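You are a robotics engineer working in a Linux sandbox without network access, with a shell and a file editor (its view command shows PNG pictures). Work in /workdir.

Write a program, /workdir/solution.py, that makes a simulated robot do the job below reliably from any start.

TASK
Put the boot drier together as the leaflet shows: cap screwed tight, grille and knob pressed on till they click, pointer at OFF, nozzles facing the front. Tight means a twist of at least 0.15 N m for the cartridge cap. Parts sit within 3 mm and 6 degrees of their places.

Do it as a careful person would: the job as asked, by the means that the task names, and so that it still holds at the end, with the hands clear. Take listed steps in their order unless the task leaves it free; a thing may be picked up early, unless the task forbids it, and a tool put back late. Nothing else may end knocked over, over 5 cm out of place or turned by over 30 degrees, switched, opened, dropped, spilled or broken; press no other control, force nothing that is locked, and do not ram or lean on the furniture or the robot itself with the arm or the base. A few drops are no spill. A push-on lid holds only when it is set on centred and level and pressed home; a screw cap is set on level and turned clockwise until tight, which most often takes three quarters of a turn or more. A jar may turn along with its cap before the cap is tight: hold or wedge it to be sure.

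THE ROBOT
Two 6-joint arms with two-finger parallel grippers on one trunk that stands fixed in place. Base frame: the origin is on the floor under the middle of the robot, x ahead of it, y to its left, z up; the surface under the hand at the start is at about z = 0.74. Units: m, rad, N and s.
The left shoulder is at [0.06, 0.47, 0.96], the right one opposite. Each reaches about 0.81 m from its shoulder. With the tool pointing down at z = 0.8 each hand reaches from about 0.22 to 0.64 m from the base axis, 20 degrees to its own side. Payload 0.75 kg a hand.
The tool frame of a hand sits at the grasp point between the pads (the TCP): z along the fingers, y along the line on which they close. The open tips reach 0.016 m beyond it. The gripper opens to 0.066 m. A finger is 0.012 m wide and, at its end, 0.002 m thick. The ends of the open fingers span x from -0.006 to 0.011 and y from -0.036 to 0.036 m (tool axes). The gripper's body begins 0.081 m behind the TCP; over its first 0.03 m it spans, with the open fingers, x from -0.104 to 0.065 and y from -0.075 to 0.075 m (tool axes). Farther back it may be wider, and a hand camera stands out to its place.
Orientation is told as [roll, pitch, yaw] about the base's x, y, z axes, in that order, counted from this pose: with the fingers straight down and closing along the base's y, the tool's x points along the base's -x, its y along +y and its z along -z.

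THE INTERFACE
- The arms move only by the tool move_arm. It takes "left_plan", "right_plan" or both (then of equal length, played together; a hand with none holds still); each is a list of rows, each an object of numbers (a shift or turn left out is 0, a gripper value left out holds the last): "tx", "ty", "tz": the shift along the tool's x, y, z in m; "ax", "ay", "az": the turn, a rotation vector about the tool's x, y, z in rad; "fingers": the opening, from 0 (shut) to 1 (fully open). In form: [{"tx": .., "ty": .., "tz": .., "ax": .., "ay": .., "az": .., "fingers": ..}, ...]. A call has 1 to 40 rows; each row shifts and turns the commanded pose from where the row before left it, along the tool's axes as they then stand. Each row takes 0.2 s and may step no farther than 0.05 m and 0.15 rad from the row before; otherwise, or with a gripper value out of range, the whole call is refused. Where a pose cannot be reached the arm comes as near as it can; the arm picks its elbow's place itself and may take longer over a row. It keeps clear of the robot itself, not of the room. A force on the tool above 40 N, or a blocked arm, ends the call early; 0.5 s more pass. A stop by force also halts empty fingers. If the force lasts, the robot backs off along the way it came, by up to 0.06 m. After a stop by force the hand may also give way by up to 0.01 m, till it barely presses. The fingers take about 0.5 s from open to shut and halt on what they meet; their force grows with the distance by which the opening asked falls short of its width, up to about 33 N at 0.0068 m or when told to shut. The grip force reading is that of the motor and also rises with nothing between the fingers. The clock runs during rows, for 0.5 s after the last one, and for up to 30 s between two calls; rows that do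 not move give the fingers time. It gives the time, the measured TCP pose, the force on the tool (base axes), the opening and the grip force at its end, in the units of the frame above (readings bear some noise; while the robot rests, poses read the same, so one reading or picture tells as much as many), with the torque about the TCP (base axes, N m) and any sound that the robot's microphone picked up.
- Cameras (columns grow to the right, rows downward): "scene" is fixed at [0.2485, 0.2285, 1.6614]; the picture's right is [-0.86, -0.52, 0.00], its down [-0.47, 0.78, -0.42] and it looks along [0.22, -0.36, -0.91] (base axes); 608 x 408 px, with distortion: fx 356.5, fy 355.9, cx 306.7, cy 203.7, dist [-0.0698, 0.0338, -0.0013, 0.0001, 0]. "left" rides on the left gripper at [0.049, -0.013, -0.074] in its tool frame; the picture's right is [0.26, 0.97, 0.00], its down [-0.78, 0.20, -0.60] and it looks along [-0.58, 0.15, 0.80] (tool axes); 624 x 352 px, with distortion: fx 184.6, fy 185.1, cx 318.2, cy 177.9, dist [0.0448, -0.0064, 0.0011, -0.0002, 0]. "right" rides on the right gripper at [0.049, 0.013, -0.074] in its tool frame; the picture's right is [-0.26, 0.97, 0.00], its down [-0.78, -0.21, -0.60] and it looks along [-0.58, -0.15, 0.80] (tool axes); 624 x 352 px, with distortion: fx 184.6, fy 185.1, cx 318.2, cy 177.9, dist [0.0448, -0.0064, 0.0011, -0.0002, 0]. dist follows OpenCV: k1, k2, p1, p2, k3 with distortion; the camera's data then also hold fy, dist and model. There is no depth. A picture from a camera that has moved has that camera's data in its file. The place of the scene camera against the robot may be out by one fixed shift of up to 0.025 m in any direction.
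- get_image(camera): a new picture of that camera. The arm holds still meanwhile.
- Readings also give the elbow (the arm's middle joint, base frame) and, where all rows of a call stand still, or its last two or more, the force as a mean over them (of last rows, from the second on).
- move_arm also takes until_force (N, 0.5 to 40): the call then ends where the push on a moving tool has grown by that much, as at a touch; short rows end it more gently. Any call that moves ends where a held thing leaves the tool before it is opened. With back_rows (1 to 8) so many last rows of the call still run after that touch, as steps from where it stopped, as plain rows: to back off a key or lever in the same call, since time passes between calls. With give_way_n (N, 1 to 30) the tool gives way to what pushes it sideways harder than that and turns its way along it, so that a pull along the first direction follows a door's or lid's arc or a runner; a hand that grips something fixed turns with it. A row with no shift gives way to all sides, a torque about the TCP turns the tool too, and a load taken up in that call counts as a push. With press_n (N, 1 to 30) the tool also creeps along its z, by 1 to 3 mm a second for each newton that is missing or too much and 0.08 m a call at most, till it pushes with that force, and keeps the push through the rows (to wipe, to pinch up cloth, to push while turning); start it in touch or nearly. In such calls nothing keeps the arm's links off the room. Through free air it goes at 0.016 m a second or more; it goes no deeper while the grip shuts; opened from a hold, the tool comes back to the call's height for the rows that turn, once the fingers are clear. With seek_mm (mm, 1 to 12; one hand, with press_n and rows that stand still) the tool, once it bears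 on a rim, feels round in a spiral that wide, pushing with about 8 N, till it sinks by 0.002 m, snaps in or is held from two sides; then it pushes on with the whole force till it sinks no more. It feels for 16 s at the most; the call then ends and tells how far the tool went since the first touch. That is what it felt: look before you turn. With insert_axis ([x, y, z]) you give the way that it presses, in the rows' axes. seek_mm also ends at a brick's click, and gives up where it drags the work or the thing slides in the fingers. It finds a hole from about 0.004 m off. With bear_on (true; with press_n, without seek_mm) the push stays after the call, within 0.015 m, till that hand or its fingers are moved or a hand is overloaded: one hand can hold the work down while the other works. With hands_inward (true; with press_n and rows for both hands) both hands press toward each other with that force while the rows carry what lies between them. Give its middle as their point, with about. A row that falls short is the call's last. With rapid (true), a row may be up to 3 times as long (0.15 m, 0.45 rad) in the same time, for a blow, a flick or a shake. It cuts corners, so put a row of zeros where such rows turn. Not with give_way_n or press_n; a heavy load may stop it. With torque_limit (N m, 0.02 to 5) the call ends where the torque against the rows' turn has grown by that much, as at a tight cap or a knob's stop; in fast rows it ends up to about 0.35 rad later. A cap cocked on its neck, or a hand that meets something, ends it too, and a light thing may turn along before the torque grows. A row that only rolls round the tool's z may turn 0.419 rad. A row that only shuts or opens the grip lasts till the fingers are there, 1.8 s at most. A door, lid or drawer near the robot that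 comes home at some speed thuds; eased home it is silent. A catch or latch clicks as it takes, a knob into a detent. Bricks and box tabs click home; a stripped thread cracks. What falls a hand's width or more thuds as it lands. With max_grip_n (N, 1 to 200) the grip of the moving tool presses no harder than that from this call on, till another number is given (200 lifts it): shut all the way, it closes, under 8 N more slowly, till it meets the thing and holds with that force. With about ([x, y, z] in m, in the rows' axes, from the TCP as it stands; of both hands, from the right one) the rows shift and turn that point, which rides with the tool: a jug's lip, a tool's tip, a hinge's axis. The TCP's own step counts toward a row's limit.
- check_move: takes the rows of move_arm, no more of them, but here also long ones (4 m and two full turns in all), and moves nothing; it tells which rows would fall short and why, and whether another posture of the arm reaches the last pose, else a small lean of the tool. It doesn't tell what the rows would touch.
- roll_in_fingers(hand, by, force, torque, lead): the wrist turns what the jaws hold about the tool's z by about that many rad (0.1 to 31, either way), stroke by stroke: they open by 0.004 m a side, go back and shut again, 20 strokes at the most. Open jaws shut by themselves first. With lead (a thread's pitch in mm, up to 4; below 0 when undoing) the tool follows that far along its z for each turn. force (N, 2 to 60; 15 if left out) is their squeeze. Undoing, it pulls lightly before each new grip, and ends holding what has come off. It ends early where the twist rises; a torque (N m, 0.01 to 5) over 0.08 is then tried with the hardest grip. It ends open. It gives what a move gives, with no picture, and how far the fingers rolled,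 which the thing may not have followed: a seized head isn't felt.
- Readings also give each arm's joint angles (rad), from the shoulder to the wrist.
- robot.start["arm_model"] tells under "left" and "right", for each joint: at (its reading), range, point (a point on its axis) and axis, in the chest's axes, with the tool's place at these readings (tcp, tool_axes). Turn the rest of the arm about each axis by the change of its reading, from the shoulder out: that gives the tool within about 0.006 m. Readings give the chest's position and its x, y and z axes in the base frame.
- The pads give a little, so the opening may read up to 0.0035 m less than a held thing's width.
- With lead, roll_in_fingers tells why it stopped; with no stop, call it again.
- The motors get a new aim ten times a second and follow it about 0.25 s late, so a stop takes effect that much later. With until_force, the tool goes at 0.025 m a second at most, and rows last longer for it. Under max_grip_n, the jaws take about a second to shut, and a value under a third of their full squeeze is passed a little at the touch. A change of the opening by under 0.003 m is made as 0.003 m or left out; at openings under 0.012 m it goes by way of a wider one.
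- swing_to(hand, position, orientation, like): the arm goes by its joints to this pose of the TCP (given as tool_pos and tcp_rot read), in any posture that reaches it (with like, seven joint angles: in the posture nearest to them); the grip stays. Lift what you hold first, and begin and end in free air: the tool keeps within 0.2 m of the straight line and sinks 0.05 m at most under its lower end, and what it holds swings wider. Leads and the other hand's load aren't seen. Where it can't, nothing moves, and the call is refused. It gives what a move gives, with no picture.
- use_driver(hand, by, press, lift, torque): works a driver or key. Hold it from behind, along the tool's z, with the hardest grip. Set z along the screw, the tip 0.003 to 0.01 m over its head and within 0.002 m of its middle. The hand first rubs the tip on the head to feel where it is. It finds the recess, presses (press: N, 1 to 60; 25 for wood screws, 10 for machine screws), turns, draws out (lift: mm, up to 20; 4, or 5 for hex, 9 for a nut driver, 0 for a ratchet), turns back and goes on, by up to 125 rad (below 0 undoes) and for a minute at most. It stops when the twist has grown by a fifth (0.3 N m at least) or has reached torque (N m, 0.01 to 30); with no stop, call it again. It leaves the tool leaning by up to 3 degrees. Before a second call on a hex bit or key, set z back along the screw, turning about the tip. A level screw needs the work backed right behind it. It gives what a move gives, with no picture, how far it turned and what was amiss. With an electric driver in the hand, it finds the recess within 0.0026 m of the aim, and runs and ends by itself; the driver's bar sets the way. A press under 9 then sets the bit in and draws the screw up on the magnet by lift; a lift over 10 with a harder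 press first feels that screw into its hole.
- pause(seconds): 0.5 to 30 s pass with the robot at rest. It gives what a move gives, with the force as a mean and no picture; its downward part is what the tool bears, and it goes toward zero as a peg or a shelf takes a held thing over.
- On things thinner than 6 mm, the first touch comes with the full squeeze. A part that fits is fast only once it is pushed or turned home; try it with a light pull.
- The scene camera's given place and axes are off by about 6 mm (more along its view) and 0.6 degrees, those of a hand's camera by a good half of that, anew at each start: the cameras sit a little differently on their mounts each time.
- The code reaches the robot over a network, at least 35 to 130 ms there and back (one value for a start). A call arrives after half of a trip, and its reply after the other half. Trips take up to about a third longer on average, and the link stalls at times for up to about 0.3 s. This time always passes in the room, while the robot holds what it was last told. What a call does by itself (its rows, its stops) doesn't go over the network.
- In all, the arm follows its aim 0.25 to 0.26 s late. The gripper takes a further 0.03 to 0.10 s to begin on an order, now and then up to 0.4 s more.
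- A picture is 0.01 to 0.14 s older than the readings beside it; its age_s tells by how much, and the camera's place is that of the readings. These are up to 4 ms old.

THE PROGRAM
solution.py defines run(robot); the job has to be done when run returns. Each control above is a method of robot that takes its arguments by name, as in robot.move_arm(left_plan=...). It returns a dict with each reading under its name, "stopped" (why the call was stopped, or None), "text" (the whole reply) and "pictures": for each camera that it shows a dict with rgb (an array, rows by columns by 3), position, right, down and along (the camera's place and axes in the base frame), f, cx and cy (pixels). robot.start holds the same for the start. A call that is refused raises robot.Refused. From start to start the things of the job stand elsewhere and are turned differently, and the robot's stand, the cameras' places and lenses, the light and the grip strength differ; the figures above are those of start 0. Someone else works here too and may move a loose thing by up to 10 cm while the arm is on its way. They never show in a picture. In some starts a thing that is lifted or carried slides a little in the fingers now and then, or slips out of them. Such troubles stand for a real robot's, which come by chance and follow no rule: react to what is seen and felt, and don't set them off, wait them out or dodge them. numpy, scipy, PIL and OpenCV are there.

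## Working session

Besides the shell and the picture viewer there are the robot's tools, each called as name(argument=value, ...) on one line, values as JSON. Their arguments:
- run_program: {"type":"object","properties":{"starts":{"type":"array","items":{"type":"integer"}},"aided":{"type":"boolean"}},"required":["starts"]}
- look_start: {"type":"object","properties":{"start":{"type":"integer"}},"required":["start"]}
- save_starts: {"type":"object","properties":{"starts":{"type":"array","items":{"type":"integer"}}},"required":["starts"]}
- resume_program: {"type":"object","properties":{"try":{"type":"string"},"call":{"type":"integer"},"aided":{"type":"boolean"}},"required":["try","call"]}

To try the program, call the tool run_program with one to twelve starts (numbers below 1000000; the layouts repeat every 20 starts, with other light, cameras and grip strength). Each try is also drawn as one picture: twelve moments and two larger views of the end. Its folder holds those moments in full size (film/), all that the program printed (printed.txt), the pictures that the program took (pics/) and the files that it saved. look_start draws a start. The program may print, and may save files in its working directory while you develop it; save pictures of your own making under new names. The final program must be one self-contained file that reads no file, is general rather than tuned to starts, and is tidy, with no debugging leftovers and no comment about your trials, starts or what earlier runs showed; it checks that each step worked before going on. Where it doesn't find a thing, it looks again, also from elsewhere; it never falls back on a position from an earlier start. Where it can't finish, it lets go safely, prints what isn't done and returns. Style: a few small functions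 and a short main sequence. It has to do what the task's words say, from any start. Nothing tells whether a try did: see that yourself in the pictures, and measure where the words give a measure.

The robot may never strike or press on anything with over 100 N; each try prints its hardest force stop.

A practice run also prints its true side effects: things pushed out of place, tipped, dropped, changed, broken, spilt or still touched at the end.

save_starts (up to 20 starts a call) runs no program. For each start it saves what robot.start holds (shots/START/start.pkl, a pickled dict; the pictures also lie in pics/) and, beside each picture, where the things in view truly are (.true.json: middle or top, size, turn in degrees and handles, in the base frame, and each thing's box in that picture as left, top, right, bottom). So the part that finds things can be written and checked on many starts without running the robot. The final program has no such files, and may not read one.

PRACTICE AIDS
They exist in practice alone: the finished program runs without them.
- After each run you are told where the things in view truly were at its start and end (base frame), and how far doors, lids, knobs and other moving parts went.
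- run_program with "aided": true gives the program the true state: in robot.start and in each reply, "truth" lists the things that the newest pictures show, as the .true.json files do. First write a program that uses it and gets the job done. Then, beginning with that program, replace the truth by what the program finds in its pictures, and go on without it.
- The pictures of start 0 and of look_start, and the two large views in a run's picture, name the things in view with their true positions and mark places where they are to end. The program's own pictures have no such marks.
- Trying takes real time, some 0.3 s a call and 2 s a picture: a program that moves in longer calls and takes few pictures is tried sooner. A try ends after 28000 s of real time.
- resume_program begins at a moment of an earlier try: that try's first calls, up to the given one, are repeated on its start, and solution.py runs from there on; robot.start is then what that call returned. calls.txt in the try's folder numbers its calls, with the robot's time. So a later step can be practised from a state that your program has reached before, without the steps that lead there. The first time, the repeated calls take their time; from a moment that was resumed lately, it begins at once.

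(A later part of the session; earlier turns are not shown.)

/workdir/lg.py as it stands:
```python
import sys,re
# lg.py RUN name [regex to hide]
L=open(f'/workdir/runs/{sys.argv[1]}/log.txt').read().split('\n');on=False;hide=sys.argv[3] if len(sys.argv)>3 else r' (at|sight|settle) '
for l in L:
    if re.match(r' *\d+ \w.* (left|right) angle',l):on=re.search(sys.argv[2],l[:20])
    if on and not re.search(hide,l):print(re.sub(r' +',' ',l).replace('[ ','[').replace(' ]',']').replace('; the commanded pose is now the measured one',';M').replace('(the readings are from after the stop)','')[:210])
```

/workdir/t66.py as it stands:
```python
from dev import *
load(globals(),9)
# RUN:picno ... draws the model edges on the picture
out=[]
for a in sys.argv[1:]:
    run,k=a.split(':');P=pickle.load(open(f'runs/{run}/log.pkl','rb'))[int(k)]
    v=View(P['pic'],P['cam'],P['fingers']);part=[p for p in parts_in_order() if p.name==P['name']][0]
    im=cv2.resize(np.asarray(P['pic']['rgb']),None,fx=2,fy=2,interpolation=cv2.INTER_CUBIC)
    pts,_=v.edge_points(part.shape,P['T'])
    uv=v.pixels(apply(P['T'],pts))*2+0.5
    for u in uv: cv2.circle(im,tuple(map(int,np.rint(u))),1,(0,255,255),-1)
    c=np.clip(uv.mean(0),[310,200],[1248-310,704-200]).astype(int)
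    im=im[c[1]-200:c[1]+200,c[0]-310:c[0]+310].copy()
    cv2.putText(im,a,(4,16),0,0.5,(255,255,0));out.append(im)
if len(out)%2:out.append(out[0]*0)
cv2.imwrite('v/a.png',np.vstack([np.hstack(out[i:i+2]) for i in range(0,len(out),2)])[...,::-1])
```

```bash
cd /workdir && python3 t66.py 037_start241:28 037_start241:36 037_start241:44 2>&1 | tail -5; cat runs/*037_start241*/printed.txt 2>/dev/null | head -20; ls runs | tail -12; grep -n "def seated\|def is_seated\|def in_place\|other" src/i_job.py | head -30
```

```text
Trying again: the cartridge is not in its place
Trying again: the cartridge is not in its place
Trying again: the drip catcher is no longer where it was
calls 473 real 939 s cpu 131 MB 304
The boot drier is put together.
036_start223
036_start231
037_start235
037_start237
037_start238
037_start239
037_start241
037_start242
037_start244
037_start247
037_start249
037_start253
133:    other = best_fit(view, part.shape, likely_poses([view], part.shape, [home], shifts, screens) + [home],
135:    LOG('   after %.2f %d' % (fit.score, fit.count), fm(inv(home) @ fit.pose), 'other %.2f %d' % (other.score, other.count), fm(inv(home) @ other.pose), pic=(view, part, fit.pose, 'after'))  #D
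136:    fit = other if other.score > fit.score + 0.1 else fit
141:def in_place(arm, scene, part, high=0.0, turn=5 * DEG):
```

View /workdir/v/a.png

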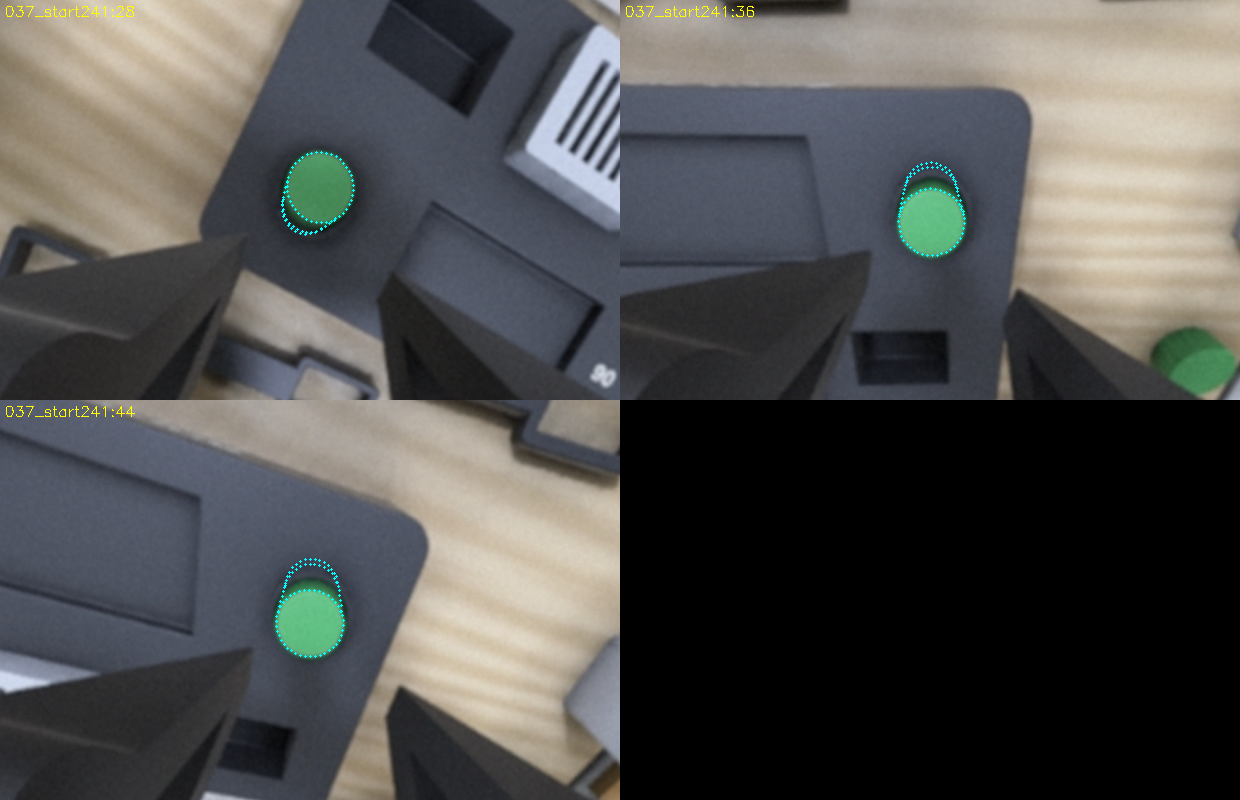

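```bash
cd /workdir && sed -n 115,175p src/i_job.py; grep -n "cartridge" src/*.py | head -30
```

```text
    LOG('   drier %.2f %d' % (fit.score, fit.count), fm(inv(scene.drier @ about) @ fit.pose @ about))  #D
    if fit.score < 0.5 and fit.count > 60:
        guesses = [scene.drier @ flat(0, 0, yaw) for yaw in span(12 * DEG, 2 * DEG)]
        likely = likely_poses([view], shape, guesses, lattice(span(0.1, 3 * MM), span(0.1, 3 * MM), [0]), screens)
        moved = best_fit(view, shape, likely, [0.01, 0.01, 2 * MM, 0.008, 0.008, 0.1], screens, pivot=about)
        LOG('   !drier moved? %.2f %d' % (moved.score, moved.count), fm(inv(scene.drier) @ moved.pose))  #D
        if moved.score > fit.score + 0.15:
            fit = moved
            scene.move_drier(flat(*fit.pose[:2, 3], yaw_of(fit.pose)))
    return fit.pose


def offset_from_place(view, scene, part, place):
    """Finds a part near a place on the drier; gives its shifts and turns from that place."""
    home = sight_drier(view, scene, part, part.pose) @ place
    screens, shifts = scene.screens(part), lattice(*[span(6 * MM, 1.5 * MM)] * 2, span(part.depth + 2 * MM, 2 * MM))
    spin = 0.1 if part.turns < ROUND else 1e-3
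    fit = Fit(view, part.shape, home, [MM] * 3 + [0.015, 0.015, spin], screens)
    other = best_fit(view, part.shape, likely_poses([view], part.shape, [home], shifts, screens) + [home],
                     [4 * MM] * 3 + [0.1, 0.1, spin], screens, reaches=(6, 4, 3, 2, 2))
    LOG('   after %.2f %d' % (fit.score, fit.count), fm(inv(home) @ fit.pose), 'other %.2f %d' % (other.score, other.count), fm(inv(home) @ other.pose), pic=(view, part, fit.pose, 'after'))  #D
    fit = other if other.score > fit.score + 0.1 else fit
    part.pose = fit.pose
    return untwist(inv(home) @ fit.pose) if fit.score > 0.45 and fit.count > 30 else np.full(6, np.inf)


def in_place(arm, scene, part, high=0.0, turn=5 * DEG):
    """Whether the part is in its place, or that high above it; in doubt it looks again from farther off."""
    for again in (False, True):
        if again:
            arm.line(backed(arm.tool(), 25 * MM))
        off = offset_from_place(arm.look(), scene, part, raised(part.place, high))
        if norm(off[:2]) < 3 * MM and off[2] < 2.5 * MM and norm(off[3:5]) < 4.5 * DEG and abs(off[5]) < turn:
            return True
    return False


# ---------------------------------------------------------------- handling a part

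def take(arm, scene, part, grip):
    """Closes in on the part in short steps, looking before each, then grips and lifts it."""
    arm.jaws(grip.open)
    travel(arm, scene, arm.joints(backed(part.pose @ grip.pose)))
    for gap, reach in ((52, 12), (34, 4), (16, 4), (0, 4)):
        sight_part(arm.look(), scene, part, reach * MM)
        T = backed(part.pose @ grip.pose, gap * MM)
        insist(arm, arm.line(T) if gap else arm.settle(T, backed(T, 10 * MM), (2.5 * MM, 2 * MM), TIP))
        LOG('   at', gap, arm.miss(T) * 1000)  #D
    if norm(arm.miss(T, TIP)) > 6 * MM:
        raise Trouble("the hand doesn't get to the " + part.name)
    arm.jaws(0)
    LOG('   shut %.1f of %.1f' % (arm.opening / MM, grip.width / MM))  #D
    if not arm.holds(grip):
        arm.jaws(grip.open)
        part.lose()
        raise Trouble("the fingers missed the " + part.name)
    pinch = apply(inv(part.pose @ grip.pinch), apply(arm.tool(), TIP))
    centred = pose((part.pose @ grip.pinch)[:3, 1] * pinch[1]) @ part.pose
    arm.part, arm.grip, arm.held = part, grip, inv(arm.tool()) @ centred
    insist(arm, arm.line(raised(arm.tool(), 20 * MM + part.depth * on_drier(part.pose))))

src/f_parts.py:67:        Part("cartridge", CARTRIDGE, (25, 25, 50), (*NECK, 30), 40, ROUND,
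```

```bash
cd /workdir && for r in runs/037_* runs/036_* runs/035_*; do b=$(basename $r); python3 lg.py $b cartridge 2>/dev/null | grep after | sed "s/^/$b /"; done
```

```text
037_start235 136 after 0.87 48 [0.1 0. 0.5 0.2 -0.1 0.] other 0.92 49 [-0.1 -1.6 2.5 -0.4 -0.4 0.] #28
037_start237 148 after 0.78 43 [0.3 -0. 0.7 0. 0.1 0.] other 0.91 44 [0.4 -0.1 4.7 0.4 -0.7 0.] #32
037_start237 150 after 0.88 38 [0.3 -0. 0.4 0.1 0.2 0.] other 0.96 39 [0.6 0.2 2.4 0.7 -0.4 0.] #33
037_start238 107 after 0.88 49 [0. 0. 0.4 -0.2 -0.2 -0.] other 0.91 50 [0.4 -0.5 0.6 -0.8 -0.8 0.] #22
037_start239 116 after 0.78 47 [0.4 0.2 0.8 -0. 0.2 0.] other 0.89 49 [-1. -0.7 4.1 -0.4 1.1 0.] #22
037_start239 118 after 0.83 42 [0.4 0.3 0.6 -0.1 0.2 0.] other 0.91 42 [-0.3 -0.1 3.3 0.3 0.4 0.] #23
037_start241 126 after 0.71 47 [0.3 0.4 0.9 -0.2 0.1 -0.] other 0.89 48 [0. 0.6 4.4 0.5 -0.7 -0.] #28
037_start241 128 after 0.81 43 [0.3 0.5 0.8 -0.2 0. 0.] other 0.94 44 [0.5 0.1 3.8 -0.2 -1. -0.] #29
037_start241 152 after 0.79 48 [0.8 0.4 0.9 -0.1 0.4 -0.] other 0.95 48 [1.6 1. 3. 0.9 -1. 0.] #36
037_start241 154 after 0.79 41 [0.7 0.4 0.6 -0.1 0.4 -0.] other 0.95 43 [0.9 1.1 3.5 1. -0.4 -0.] #37
037_start241 179 after 0.81 48 [0.4 0.2 0.9 0. -0. 0.] other 0.95 50 [0.9 0.3 3.1 0.7 -1.2 0.] #44
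037_start241 181 after 0.80 41 [0.4 0.2 0.6 -0. 0.1 0.] other 0.94 44 [1.7 1. 2.2 1.2 -1.8 -0.] #45
037_start242 129 after 0.91 46 [0.3 0.3 0.4 -0. 0.2 -0.] other 0.95 48 [-0.4 0.8 1.5 0.7 0.7 -0.] #28
037_start244 107 after 0.72 46 [-0.2 0.1 0.6 -0.1 -0.2 -0.] other 0.92 47 [-0.3 -0.6 3.9 -0.3 -0.8 -0.] #22
037_start244 109 after 0.88 41 [-0.2 0. 0.6 0. -0.2 -0.] other 0.97 42 [-0.6 -0.3 4.4 -0.1 -0.2 0.] #23
037_start247 129 after 0.88 46 [0. 0.5 0.7 -0.1 -0.1 -0.] other 0.92 49 [-0.5 -1.9 3.6 -1.2 0. 0.] #27
037_start249 109 after 0.88 46 [0.4 -0. 0.4 0.1 0.1 0.] other 0.93 48 [-0.5 -1.7 2.2 -0.7 0.1 0.] #22
037_start253 149 after 0.85 47 [-0.3 0.2 0.5 0. -0.2 0.] other 0.88 49 [-0.8 -0.3 1.5 0.2 -0.2 0.] #31
036_start215 139 after 0.92 49 [0.4 0.1 0.2 -0.1 0.2 0.] other 0.93 50 [-0.2 -1.1 1.4 -0.9 0.5 0.] #27
036_start220 129 after 0.91 51 [0.4 0.5 0.4 -0.2 0.3 0.] other 0.93 51 [0. 0.5 0.7 -0.1 0.6 -0.] #27
036_start223 126 after 0.89 46 [0. 0.1 0.8 0. -0.1 0.] other 0.96 47 [-0.1 -0.5 3.3 -0.2 -0.1 -0.] #28
036_start231 125 after 0.96 46 [-0. 0.3 0.2 -0.2 0.1 -0.] other 0.97 47 [-0.4 0. 0.4 -0.4 0.5 -0.] #24
035_start210 111 after 0.92 45 [0.3 -0.3 0. 0.2 0.1 0.] other 0.94 47 [-0.1 -1.4 0.8 -0.8 0.2 0.] #21
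035_start211 108 after 0.89 49 [0. 0.4 0.7 -0.1 0.2 0.] other 0.93 51 [2.4 -0.5 3.5 -0.6 -1.7 0.] #21
035_start212 117 after 0.95 44 [-0.1 0. 0.3 0. -0. -0.] other 0.95 46 [0.1 -1.1 2.1 -1. -0.2 0.] #22
035_start213 113 after 0.88 49 [0.2 0.1 0.6 -0. -0. 0.] other 0.91 50 [-0.2 -0.4 1.4 -0.1 0. -0.] #22
035_start214 108 after 0.87 48 [0.1 0.2 0.1 0. 0.1 0.] other 0.89 51 [-2.8 1.7 2.4 1.5 2.7 -0.] #21
035_start215 135 after 0.90 48 [0.3 0.3 0.4 -0.2 0.2 0.] other 0.93 48 [-0.2 -0.7 1.4 -0.9 0.3 0.] #26
035_start216 106 after 0.77 44 [-0.5 -0.1 0.2 0.1 -0.3 0.] other 0.89 45 [0.2 0.5 3.4 1.6 -2.2 0.] #21
035_start216 108 after 0.95 38 [-0.5 -0.2 0.1 0.2 -0.4 -0.] other 0.98 39 [0.5 0.3 1.1 0.9 -1.7 -0.] #22
035_start217 109 after 0.89 48 [0.1 0.3 0.6 0.1 0.1 -0.] other 0.91 48 [0.2 0.2 1.1 0.4 0.2 -0.] #21
035_start218 118 after 0.87 45 [-0.1 -0.2 0.3 0.5 -0. 0.] other 0.89 47 [0.6 -0.2 0.8 1.2 -0.5 -0.] #22
035_start219 107 after 0.91 45 [0.2 -0.1 0.1 0.1 0.1 0.] other 0.93 45 [0.3 -0.1 0.4 0.1 -0. -0.] #21
```

```bash
cd /workdir && grep -v '#D$' src/i_job.py | sed -n 168,460p
```

```text
def draw_back(arm):
    """Opens the fingers a little and draws them back."""
    arm.jaws(arm.grip.width + 12 * MM)
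    arm.line(backed(arm.tool()))


def let_go(arm):
    arm.part.pose, arm.part = arm.tool() @ arm.held, None
    draw_back(arm)


def height(arm, seat):
    """How far the part's foot is above where it would be with the tool at seat."""
    return arm.miss(seat, arm.held[:3, 3])[2]


def lower(arm, seat):
    """Lowers the part till it bears on something."""
    if height(arm, seat) > 7 * MM:
        arm.line(raised(seat, 4 * MM), 4 * MM, touching=True)
    arm.push(4, 4)
    insist(arm, None)


def set_down(arm, scene, goal):
    """Stands the part on the bench."""
    part = arm.part
    travel(arm, scene, arm.joints(raised(goal, 25 * MM) @ inv(arm.held)))
    sight_load(arm.look(), arm)
    T = goal @ inv(arm.held)
    insist(arm, arm.settle(raised(T, 7 * MM), raised(T, 17 * MM), (4 * MM, 3 * MM)))
    lower(arm, T)
    let_go(arm)
    part.pose = flat(*part.pose[:2, 3], yaw_of(part.pose @ inv(goal)), goal[2, 3]) @ pose(R=goal[:3, :3])
    sight_part(arm.look(), scene, part, 12 * MM)


def sight_seat(arm, scene):
    """The tool's pose with the held part home in its place, by a new look at both."""
    view, part = arm.look(), arm.part
    sight_load(view, arm)
    return sight_drier(view, scene, part, arm.tool() @ arm.held) @ part.place @ inv(arm.held)


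def found_way_in(arm, scene, rim):
    """Lowers the part past the rim of its place, feeling round for the way; tells whether it got in."""
    arm.line(raised(rim, -6 * MM), 3 * MM, touching=True, until_force=22)
    caught = height(arm, rim) > -2.5 * MM
    if caught:
        arm.push(8, seek_mm=4)
    insist(arm, None)
    if caught and height(arm, rim) < -2.5 * MM:  # it may only have tipped on the rim
        off = untwist(inv(sight_seat(arm, scene) @ arm.held) @ arm.tool() @ arm.held)
        return norm(off[:2]) < 4.5 * MM and norm(off[3:5]) < 10 * DEG
    return height(arm, rim) < -2.5 * MM


def insert(arm, scene):
    """Brings the part over its place and feels it in; gives the tool's pose with the part home."""
    part = arm.part
    clear = part.depth + (23 if part.fastening == "screw" else 11) * MM
    travel(arm, scene, arm.joints(raised(scene.drier @ part.place, clear + 14 * MM) @ inv(arm.held)))
    seat = sight_seat(arm, scene)
    for _ in range(4):
        insist(arm, arm.line(raised(seat, clear)))
        seat = sight_seat(arm, scene)
        rim = raised(seat, part.depth)
        insist(arm, arm.settle(raised(rim, 3 * MM), raised(rim, 12 * MM), (0.8 * MM, 4 * MM), arm.held[:3, 3]))
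        if found_way_in(arm, scene, rim):
            if not part.fastening:
                lower(arm, seat)
            if part.fastening or height(arm, seat) < part.depth / 2:
                return seat
    raise Trouble("the " + part.name + " doesn't go in")


# ---------------------------------------------------------------- fastening

TWIST = 0.25  # N m; the cap is tight from 0.15 on


def press(arm, forces):
    """Presses down harder each time till something clicks."""
    for force in forces:
        if not arm.clicked:
            arm.push(force, 6)
    arm.push(2)


def straighten(arm, scene):
    """Turns the held part, loose in its place, till it points the right way."""
    for _ in range(3):
        home, now = sight_seat(arm, scene) @ arm.held, arm.tool() @ arm.held
        askew = yaw_of(inv(home) @ now)
        if abs(askew) < 1.5 * DEG or arm.clicked:
            return
        arm.nudge(now @ flat(0, 0, -askew) @ inv(arm.held))


def press_on_top(arms, scene, part):
    """Presses the loose part with shut fingertips on its middle; gives the arm that did it."""
    arm, grip = Planner(arms, scene, part).pressing()
    make_way(arms, scene, arm)
    travel(arm, scene, arm.joints(backed(part.pose @ grip.pose, 50 * MM)))
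    if not in_place(arm, scene, part, high=2 * MM, turn=(2 if part.turns == 1 else 4) * DEG):
        raise Trouble("the " + part.name + " doesn't sit right for pressing")
    T, arm.clicked = part.pose @ grip.pose, False
    arm.jaws(0)
    insist(arm, arm.settle(T, raised(T, 10 * MM), (1.2 * MM, 3 * MM), TIP))
    press(arm, (14, 22, 30))
    if not arm.clicked:
        arm.line(raised(arm.tool(), -16 * MM), 3 * MM, touching=True)
    arm.line(backed(T))
    arm.jaws(WIDE)
    return arm


def click_home(arms, arm, scene):
    """Presses the part on till it clicks: in the grip as hard as that holds, then from above."""
    part = arm.part
    for forces in ([6], [12]) if part.shape is KNOB else ([14, 22, 30],):
        if not arm.clicked:
            straighten(arm, scene)
            press(arm, forces)
    let_go(arm)
    if not arm.clicked:
        part.pose = scene.drier @ part.place
        arm = press_on_top(arms, scene, part)
    if not arm.clicked:
        in_place(arm, scene, part)
        raise Trouble("the " + part.name + " doesn't click")
    return arm


def stroke(arm, scene, part, angle):
    """Takes a new hold on the cap, looking for it if the last hold failed, and turns it clockwise."""
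    for _ in range(3):
        if not arm.holds(arm.grip):
            draw_back(arm)
            part.pose = sight_drier(arm.look(), scene, part, part.pose) @ part.place
        start = part.pose @ flat(0, 0, angle / 2) @ arm.grip.pose
        arm.jaws(arm.grip.width + 14 * MM)
        arm.follow([arm.joints(raised(start, 10 * MM))])
        arm.settle(start, raised(start, 10 * MM), (1.5 * MM, 3.5 * MM))
        arm.jaws(0)
        if arm.holds(arm.grip):
            return arm.roll(angle, TWIST if angle > 0 else 4 * TWIST)
    raise Trouble("the fingers don't get hold of the " + part.name)


def screw_tight(arm, scene, seat):
    """Turns the cap till it stands up to the twist in two holds; a cap that doesn't get down is undone."""
    part, arm.part = arm.part, None
    part.pose, part.amiss = seat @ arm.held, True
    turned, stops = arm.roll(STROKE / 2, TWIST) if seat[2, 2] < -np.cos(2.5 * DEG) else (0, 0)
    for _ in range(9):
        if stops < 2:
            turn, stopped = stroke(arm, scene, part, 0.4 if stops else STROKE)
            turned, stops = turned + turn, (stops + 1) * stopped
    draw_back(arm)
    if not (in_place(arm, scene, part) and stops == 2):
        for _ in range(min(int(turned / STROKE) + 2, 5)):
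            stroke(arm, scene, part, -STROKE)
        draw_back(arm)
        in_place(arm, scene, part)
        part.amiss = False
        raise Trouble("the " + part.name + " doesn't screw down")
    part.amiss = False


def fit_part(arms, arm, scene):
    """Puts the held part in its place, fastens it, and checks it."""
    part, arm.clicked, arm.thud = arm.part, False, False
    seat = insert(arm, scene)
    if part.fastening == "screw":
        screw_tight(arm, scene, seat)
    elif part.fastening == "click":
        part.amiss = not in_place(click_home(arms, arm, scene), scene, part, turn=6 * DEG)
    else:
        let_go(arm)
        if arm.thud:
            part.lose()
        if arm.thud or not in_place(arm, scene, part):
            raise Trouble("the " + part.name + " is not in its place")
    part.pose, part.fitted = scene.drier @ part.place, True


# ---------------------------------------------------------------- the job

def put_aside(arm, scene):
    """Stands the held part on a free place of the bench."""
    insist(arm, arm.line(raised(arm.tool(), arm.part.depth + 20 * MM)))
    planner, here = Planner([arm], scene, arm.part), arm.tool() @ arm.held
    for spot in planner.free_poses():
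        cost, goal = planner.leaving(arm, arm.grip, spot)
        if cost < 3 and planner.passable(arm, arm.grip, raised(here, -20 * MM), goal):
            return set_down(arm, scene, goal)


def free_hand(arm, scene):
    """Puts down what the hand holds, and draws it back from what it is near."""
    if arm.part:
        with contextlib.suppress(Trouble):
            put_aside(arm, scene)
    if arm.part:
        arm.push(4)
        let_go(arm)
    if min(room(arm, arm.q, scene.blocks(), arm.opening)) < 20 * MM:
        arm.jaws(arm.opening + 6 * MM)
        arm.line(backed(arm.tool(), 50 * MM))


def carry_out(arms, scene, carry, twins):
    """Takes a part, and fits it or stands it on the bench."""
    arm, part, attempt = carry.arm, carry.part, carry.part.pose @ carry.grip.pose
    part.failed.append((arm.hand, attempt))
    fallen = not upright(part.pose)
    make_way(arms, scene, arm)
    take(arm, scene, part, carry.grip)
    if on_drier(carry.goal):
        twin = min(twins, key=lambda twin: norm(apply(scene.drier, twin.place[:3, 3]) - carry.goal[:3, 3]))
        twin.place, part.place = part.place, inv(scene.drier) @ carry.goal
        fit_part(arms, arm, scene)
    else:
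        set_down(arm, scene, carry.goal)
    part.failed.pop()
    if fallen:
        part.lose()


def assemble(arms, scene, name):
    """Fits the parts of that name; after a mishap it frees the hands, looks for what is lost, and goes on."""
    for _ in range(12):
        parts = [part for part in scene.parts if part.name == name and not (part.fitted or part.amiss)]
        if not parts:
            return
        if any(part.pose is None for part in parts):
            search(arms, scene, [])
        if any(part.pose is None for part in parts):
            raise Trouble("the " + name + " is not to be found")
        carry = next_carry(arms, scene, parts)
        if not carry.arm:
            scene.mark_area()
            carry = next_carry(arms, scene, parts)
        if not carry.arm:
            raise Trouble("there is no way to get the " + name + " to its place")
        try:
            carry_out(arms, scene, carry, parts)
        except Trouble as trouble:
            print("Trying again:", trouble)
            for arm in arms:
                free_hand(arm, scene)
            search(arms, scene, [])
    raise Trouble("the " + name + " could not be fitted")


def withdraw(arm, scene):
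    """Leaves the hand empty and clear of everything."""
    for _ in range(3):
        with contextlib.suppress(Trouble):
            free_hand(arm, scene)
            return make_way([arm], scene)


def run(robot):
    arms, scene = [Arm(robot, hand) for hand in ("left", "right")], Scene()
    try:
        survey(arms, scene)
        for name in dict.fromkeys(part.name for part in scene.parts):
            assemble(arms, scene, name)
    except (Trouble, ValueError) as trouble:  # ValueError: a fit without a solution
        print("Stopped:", trouble)
    for arm in arms:
        withdraw(arm, scene)
    undone = [part.name for part in scene.parts if not part.fitted or part.amiss]
    print("Not done: " + ", ".join(undone) if undone else "The boot drier is put together.")
```

```bash
cd /workdir && cat src/f_parts.py
```

```text
# ---------------------------------------------------------------- the parts and their places (mm)

ROUND = 24  # turns at which a round part is tried


def lying(shape, R):
    """The pose in which a shape, turned by R, lies on the bench with its middle over the origin."""
    points = shape.triangles.reshape(-1, 3) @ R.T
    return pose(-np.r_[(points.min(0) + points.max(0))[:2] / 2, points[:, 2].min()], R)


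def upright(T):
    return T[2, 2] > 0.9


class Part:
    """A part: its looks, its place on the drier, how it can be held, and where it is now.

    place is x, y and the height of its foot; it meets its neighbour depth above that. It looks
    the same at so many turns. A grip is: the direction in which the jaws close (degrees from the
    part's y), the width there, the fingertips' place (to the side, ahead, up), and its cost.
    falls are the ways it can tip over: about which axis, and by how many degrees.
    """

    def __init__(self, name, shape, size, place, depth, turns, grips, falls, fastening=None):
        self.name, self.shape, self.turns, self.grips = name, shape, turns, grips
        self.size, self.place, self.depth = np.array(size) * MM, pose(np.array(place) * MM), depth * MM
        self.rests = [np.eye(4)] + [lying(shape, rot(axis, angle * DEG)) for axis, angle in falls]
        self.fastening, self.pose, self.lost_at = fastening, None, None
        self.fitted, self.amiss, self.failed = False, False, []  # amiss: fast on the drier, but not right
        steps = [np.linspace(-s / 2, s / 2, int(s / 0.02) + 2) for s in self.size]
        self.corners = lattice(*steps) + UP * self.size[2] / 2

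    def yaws(self, rest):
        """The turns, some 6 mm apart at its ends, at which the part looks different when it rests so."""
        reach = max(np.abs(apply(rest, self.corners)[:, :2]).max(), 28 * MM)
        return np.arange(0, 2 * np.pi / (self.turns if abs(rest[2, 2]) > 0.9 else 1), 6 * MM / reach)

    def middle(self, T):
        return apply(T, UP * self.size[2] / 2)

    def lose(self):
        self.pose, self.lost_at, self.fitted = None, self.pose[:3, 3], False


def across(angle, width, height, aside=0, cost=0):
    """Grips whose fingertips are up to aside from the part's middle."""
    return [(angle, width, (x, 0, height), cost) for x in np.unique(np.linspace(-aside, aside, 5))]


def all_round(width, *place):
    return [(angle, width, place, 0) for angle in range(0, 180, 360 // ROUND)]


def parts_in_order():
    duct_grips = across(0, 27.5, 140) + across(90, 41.6, 140)
    for height, cost in ((110, 0), (75, 2), (40, 3)):
        duct_grips += across(0, 36, height, cost=cost) + across(90, 50, height, cost=cost)
    nozzle_grips = (across(90, 49.5, 12) + across(90, 46.5, 36, cost=1.5) + across(90, 44.5, 51, cost=2.5)
                    + across(0, 35, 19, cost=3))
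    flat_falls, duct_falls = [(1, 90), (0, 180)], list(itertools.product((0, 1), range(45, 136, 15)))
    return [
        Part("filter", FILTER, (56, 42, 20), (0, 40.1, 50), 10, 2,
             across(0, 42, 14, 12) + across(90, 56, 14, 10, cost=1), flat_falls),
        Part("grille", GRILLE, (65, 51, 15), (0, 40.1, 60.3), 7, 2, across(0, 51, 8, 15), flat_falls, "click"),
        Part("cartridge", CARTRIDGE, (25, 25, 50), (*NECK, 30), 40, ROUND,
             all_round(25, 0, 0, 44) + across(90, 25, 30), [(0, 90), (0, 180)]),
        Part("cap", CAP, (42, 42, 27), (*NECK, 60.5), 9.5, ROUND, all_round(42, -2, 0, 17),
             [(0, 90), (0, 180)], "screw"),
        Part("drip catcher", CATCHER, (100, 50, 18), (0, -40, 53.5), 6.5, 2, across(0, 50, 13, 25), flat_falls),
        Part("knob", KNOB, (32, 32, 20), (*SHAFT, 61), 9, 1, all_round(31.5, 0, 0, 10),
             [(0, -97), (0, 180)], "click"),
        *[Part("air duct", DUCT, (50, 36, 159), (x, 40.1, 34), 26, 2, duct_grips, duct_falls) for x in (-80, 80)],
        Part("brace", BRACE, (214, 40, 14), (0, 40.1, 159), 34, 2,
             across(0, 21.5, 7, 30) + [(90, 5, (0, end, 7), 2) for end in (104.4, -104.4)], []),
        *[Part("shoe nozzle", NOZZLE, (50, 44, 69), (x, 40.1, 172), 21, 1, nozzle_grips,
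               [(0, 84), (0, -95), (1, 95), (1, -95)]) for x in (-80, 80)]]


def block(T, size, foot=(0, 0, 0)):
    """A box of that size, standing on the point foot of the frame T."""
    return inv(T @ pose(np.add(foot, UP * size[2] / 2))), np.divide(size, 2)


def boxes(*blocks):
    return tuple(map(np.array, zip(*blocks)))


class Scene:
    """Where everything is believed to be."""

    def __init__(self):
        self.drier, self.leaflet, self.stand = np.eye(4), flat(0, 0.13), flat(0, -0.2)
        self.parts, self.front, self.sides = parts_in_order(), np.inf, (-0.33, 0.35)

    def mark_area(self):
        """Trusts the bench to reach as far as the foremost thing, and to be free a little beside the outermost."""
        feet = np.concatenate([apply(part.pose, part.corners) for part in self.others()] + [[[0, -0.08, 0]]])
        self.front = min(self.front, apply(inv(self.stand), feet)[:, 1].min())
        self.sides = min(self.sides[0], feet[:, 0].min() - 25 * MM), max(self.sides[1], feet[:, 0].max() + 25 * MM)

    def behind_front(self, points):
        return apply(inv(self.stand), points)[:, 1] - self.front

    def others(self, *without):
        return [part for part in self.parts if part.pose is not None and part not in without]

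    def loose(self, *without):
        return [part for part in self.others(*without) if not (part.fitted or part.amiss)]

    def blocks(self, *without):
        """Boxes to keep clear of. Beside the work area, unknown things are allowed for."""
        here, leaning, (left, right) = np.eye(4), pose(R=rot(0, -20 * DEG)), self.sides
        found = [block(here, (3, 3, 1), (0, 0, -1)), block(self.stand, (3, 1, 0.07), (0, -0.5, 0)),
                 block(here, (2, 3, 0.03), (left - 1, 0, 0)), block(here, (2, 3, 0.13), (left - 1.07, 0, 0)),
                 block(here, (2, 3, 0.025), (right + 1, 0, 0)), block(here, (3, 1, 0.5), (0, 0.86, 0)),
                 block(flat(0.72, 0.25) @ leaning, (1, 0.1, 0.305), (0, 0.05, 0)),
                 block(self.leaflet @ leaning, (0.42, 0.1, 0.305), (0, 0.05, 0)),
                 block(self.drier, (0.27, 0.16, TOP)),
                 block(self.drier, (0.028, 0.028, 0.07), np.r_[NECK, 0] * MM),
                 block(self.drier, (0.006, 0.006, 0.07), np.r_[SHAFT, 0] * MM)]
        found += [block(part.pose, part.size) for part in self.others(*without)]
        for part in self.parts:
            if part.lost_at is not None:
                found.append(block(flat(*part.lost_at[:2]), part.size + [0.22, 0.22, min(part.lost_at[2], TOP)]))
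        return boxes(*found)

    def assembly(self):
        """The shape of the drier with all that is on it so far."""
        return Shape(BASE.piece(np.eye(4)), *[part.shape.piece(part.place) for part in self.parts if part.fitted])

    def elbow_room(self, places, *without):
        """How far each place on the bench is from the drier, the leaflet and the other parts."""
        found = [block(self.drier, (0.27, 0.16, 1)), block(self.leaflet, (0.42, 0.3, 1), (0, 0.15, 0)),
                 block(self.stand, (3, 1, 1), (0, -0.5, 0))]
        found += [block(part.pose, part.size) for part in self.others(*without)]
        return np.min([norm(np.maximum(np.abs(apply(frame, places)) - half, 0)) for frame, half in found], 0)

    def ground(self, places):
        """The height of the bench, the deck or the part that is under each place."""
        things = [(self.drier, np.array([0.27, 0.16, TOP]))] + [(part.pose, part.size) for part in self.others()]
        return np.max([(np.abs(apply(inv(T), places)) < size / 2)[:, :2].all(1) * upright(T) * (T[2, 3] + size[2])
                       for T, size in things], 0)

    def screens(self, *without, fitted=True):
        """Triangles that may hide things from a camera; with or without the drier and what is on it."""
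        return np.concatenate([apply(self.drier, DECK) if fitted else NO_TRIANGLES] + [
            apply(part.pose, part.shape.triangles) for part in self.others(*without) if fitted or not part.fitted])

    def move_drier(self, T):
        self.drier = T
        for part in self.parts:
            part.pose = T @ part.place if part.fitted else part.pose


DECK = Shape(skin([oblong(268, 158, 0, 12), oblong(268, 158, 59, 12)], [RIDGE] * 2)).triangles
```

```bash
cd /workdir && cat runs/034_*/printed.txt runs/035_*/printed.txt runs/037_*/printed.txt | grep -v "^calls" | sort | uniq -c | sort -rn; cat ed.py; cat dev.py
```

```text
     30 The boot drier is put together.
      6 Trying again: the knob doesn't sit right for pressing
      3 Trying again: the shoe nozzle is no longer where it was
      2 Trying again: the shoe nozzle is not in the fingers
      2 Trying again: the knob doesn't click
      2 Trying again: the grille doesn't sit right for pressing
      2 Trying again: the cartridge is not in its place
      1 Trying again: the drip catcher is no longer where it was
      1 Trying again: the brace is no longer where it was
def sub(f,a,b):
    f=f if '.' in f else [x for x in __import__('glob').glob('/workdir/src/*.py') if x.split('/')[-1][0]==f][0]
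    s=open(f).read();assert s.count(a)==1,(f,a,s.count(a));open(f,'w').write(s.replace(a,b))
def block(f,a,b,new):
    f=f if '.' in f else [x for x in __import__('glob').glob('/workdir/src/*.py') if x.split('/')[-1][0]==f][0]
    s=open(f).read();i=s.index(a);j=s.index(b,i) if b else len(s);open(f,'w').write(s[:i]+new+s[j:])
import pickle,time,sys,glob,json,os,re
MODS=['a_geo','b_shapes','c_view','d_kin','e_arm','f_parts','g_plan','h_find','i_job']
def load(g,n=99):
    g['LOG']=lambda *a,**k:None
    for m in MODS[:n]:
        if os.path.exists(f'/workdir/src/{m}.py'): exec(compile(open(f'/workdir/src/{m}.py').read(),f'/workdir/src/{m}.py','exec'),g)
    g['np'].set_printoptions(precision=4,suppress=True,linewidth=170)
def build(n,extra):
    s=''.join(open(f'/workdir/src/{m}.py').read().rstrip('\n')+'\n\n' for m in MODS[:n])
    if not extra:s=''.join(l for l in s.splitlines(True) if not l.rstrip().endswith('#D')).rstrip('\n')+'\n'
    for e in extra: s+='\n'+open('/workdir/'+e).read()
    open('/workdir/solution.py','w').write(s)
if __name__=='__main__': build(int(sys.argv[1]),sys.argv[2:])
```

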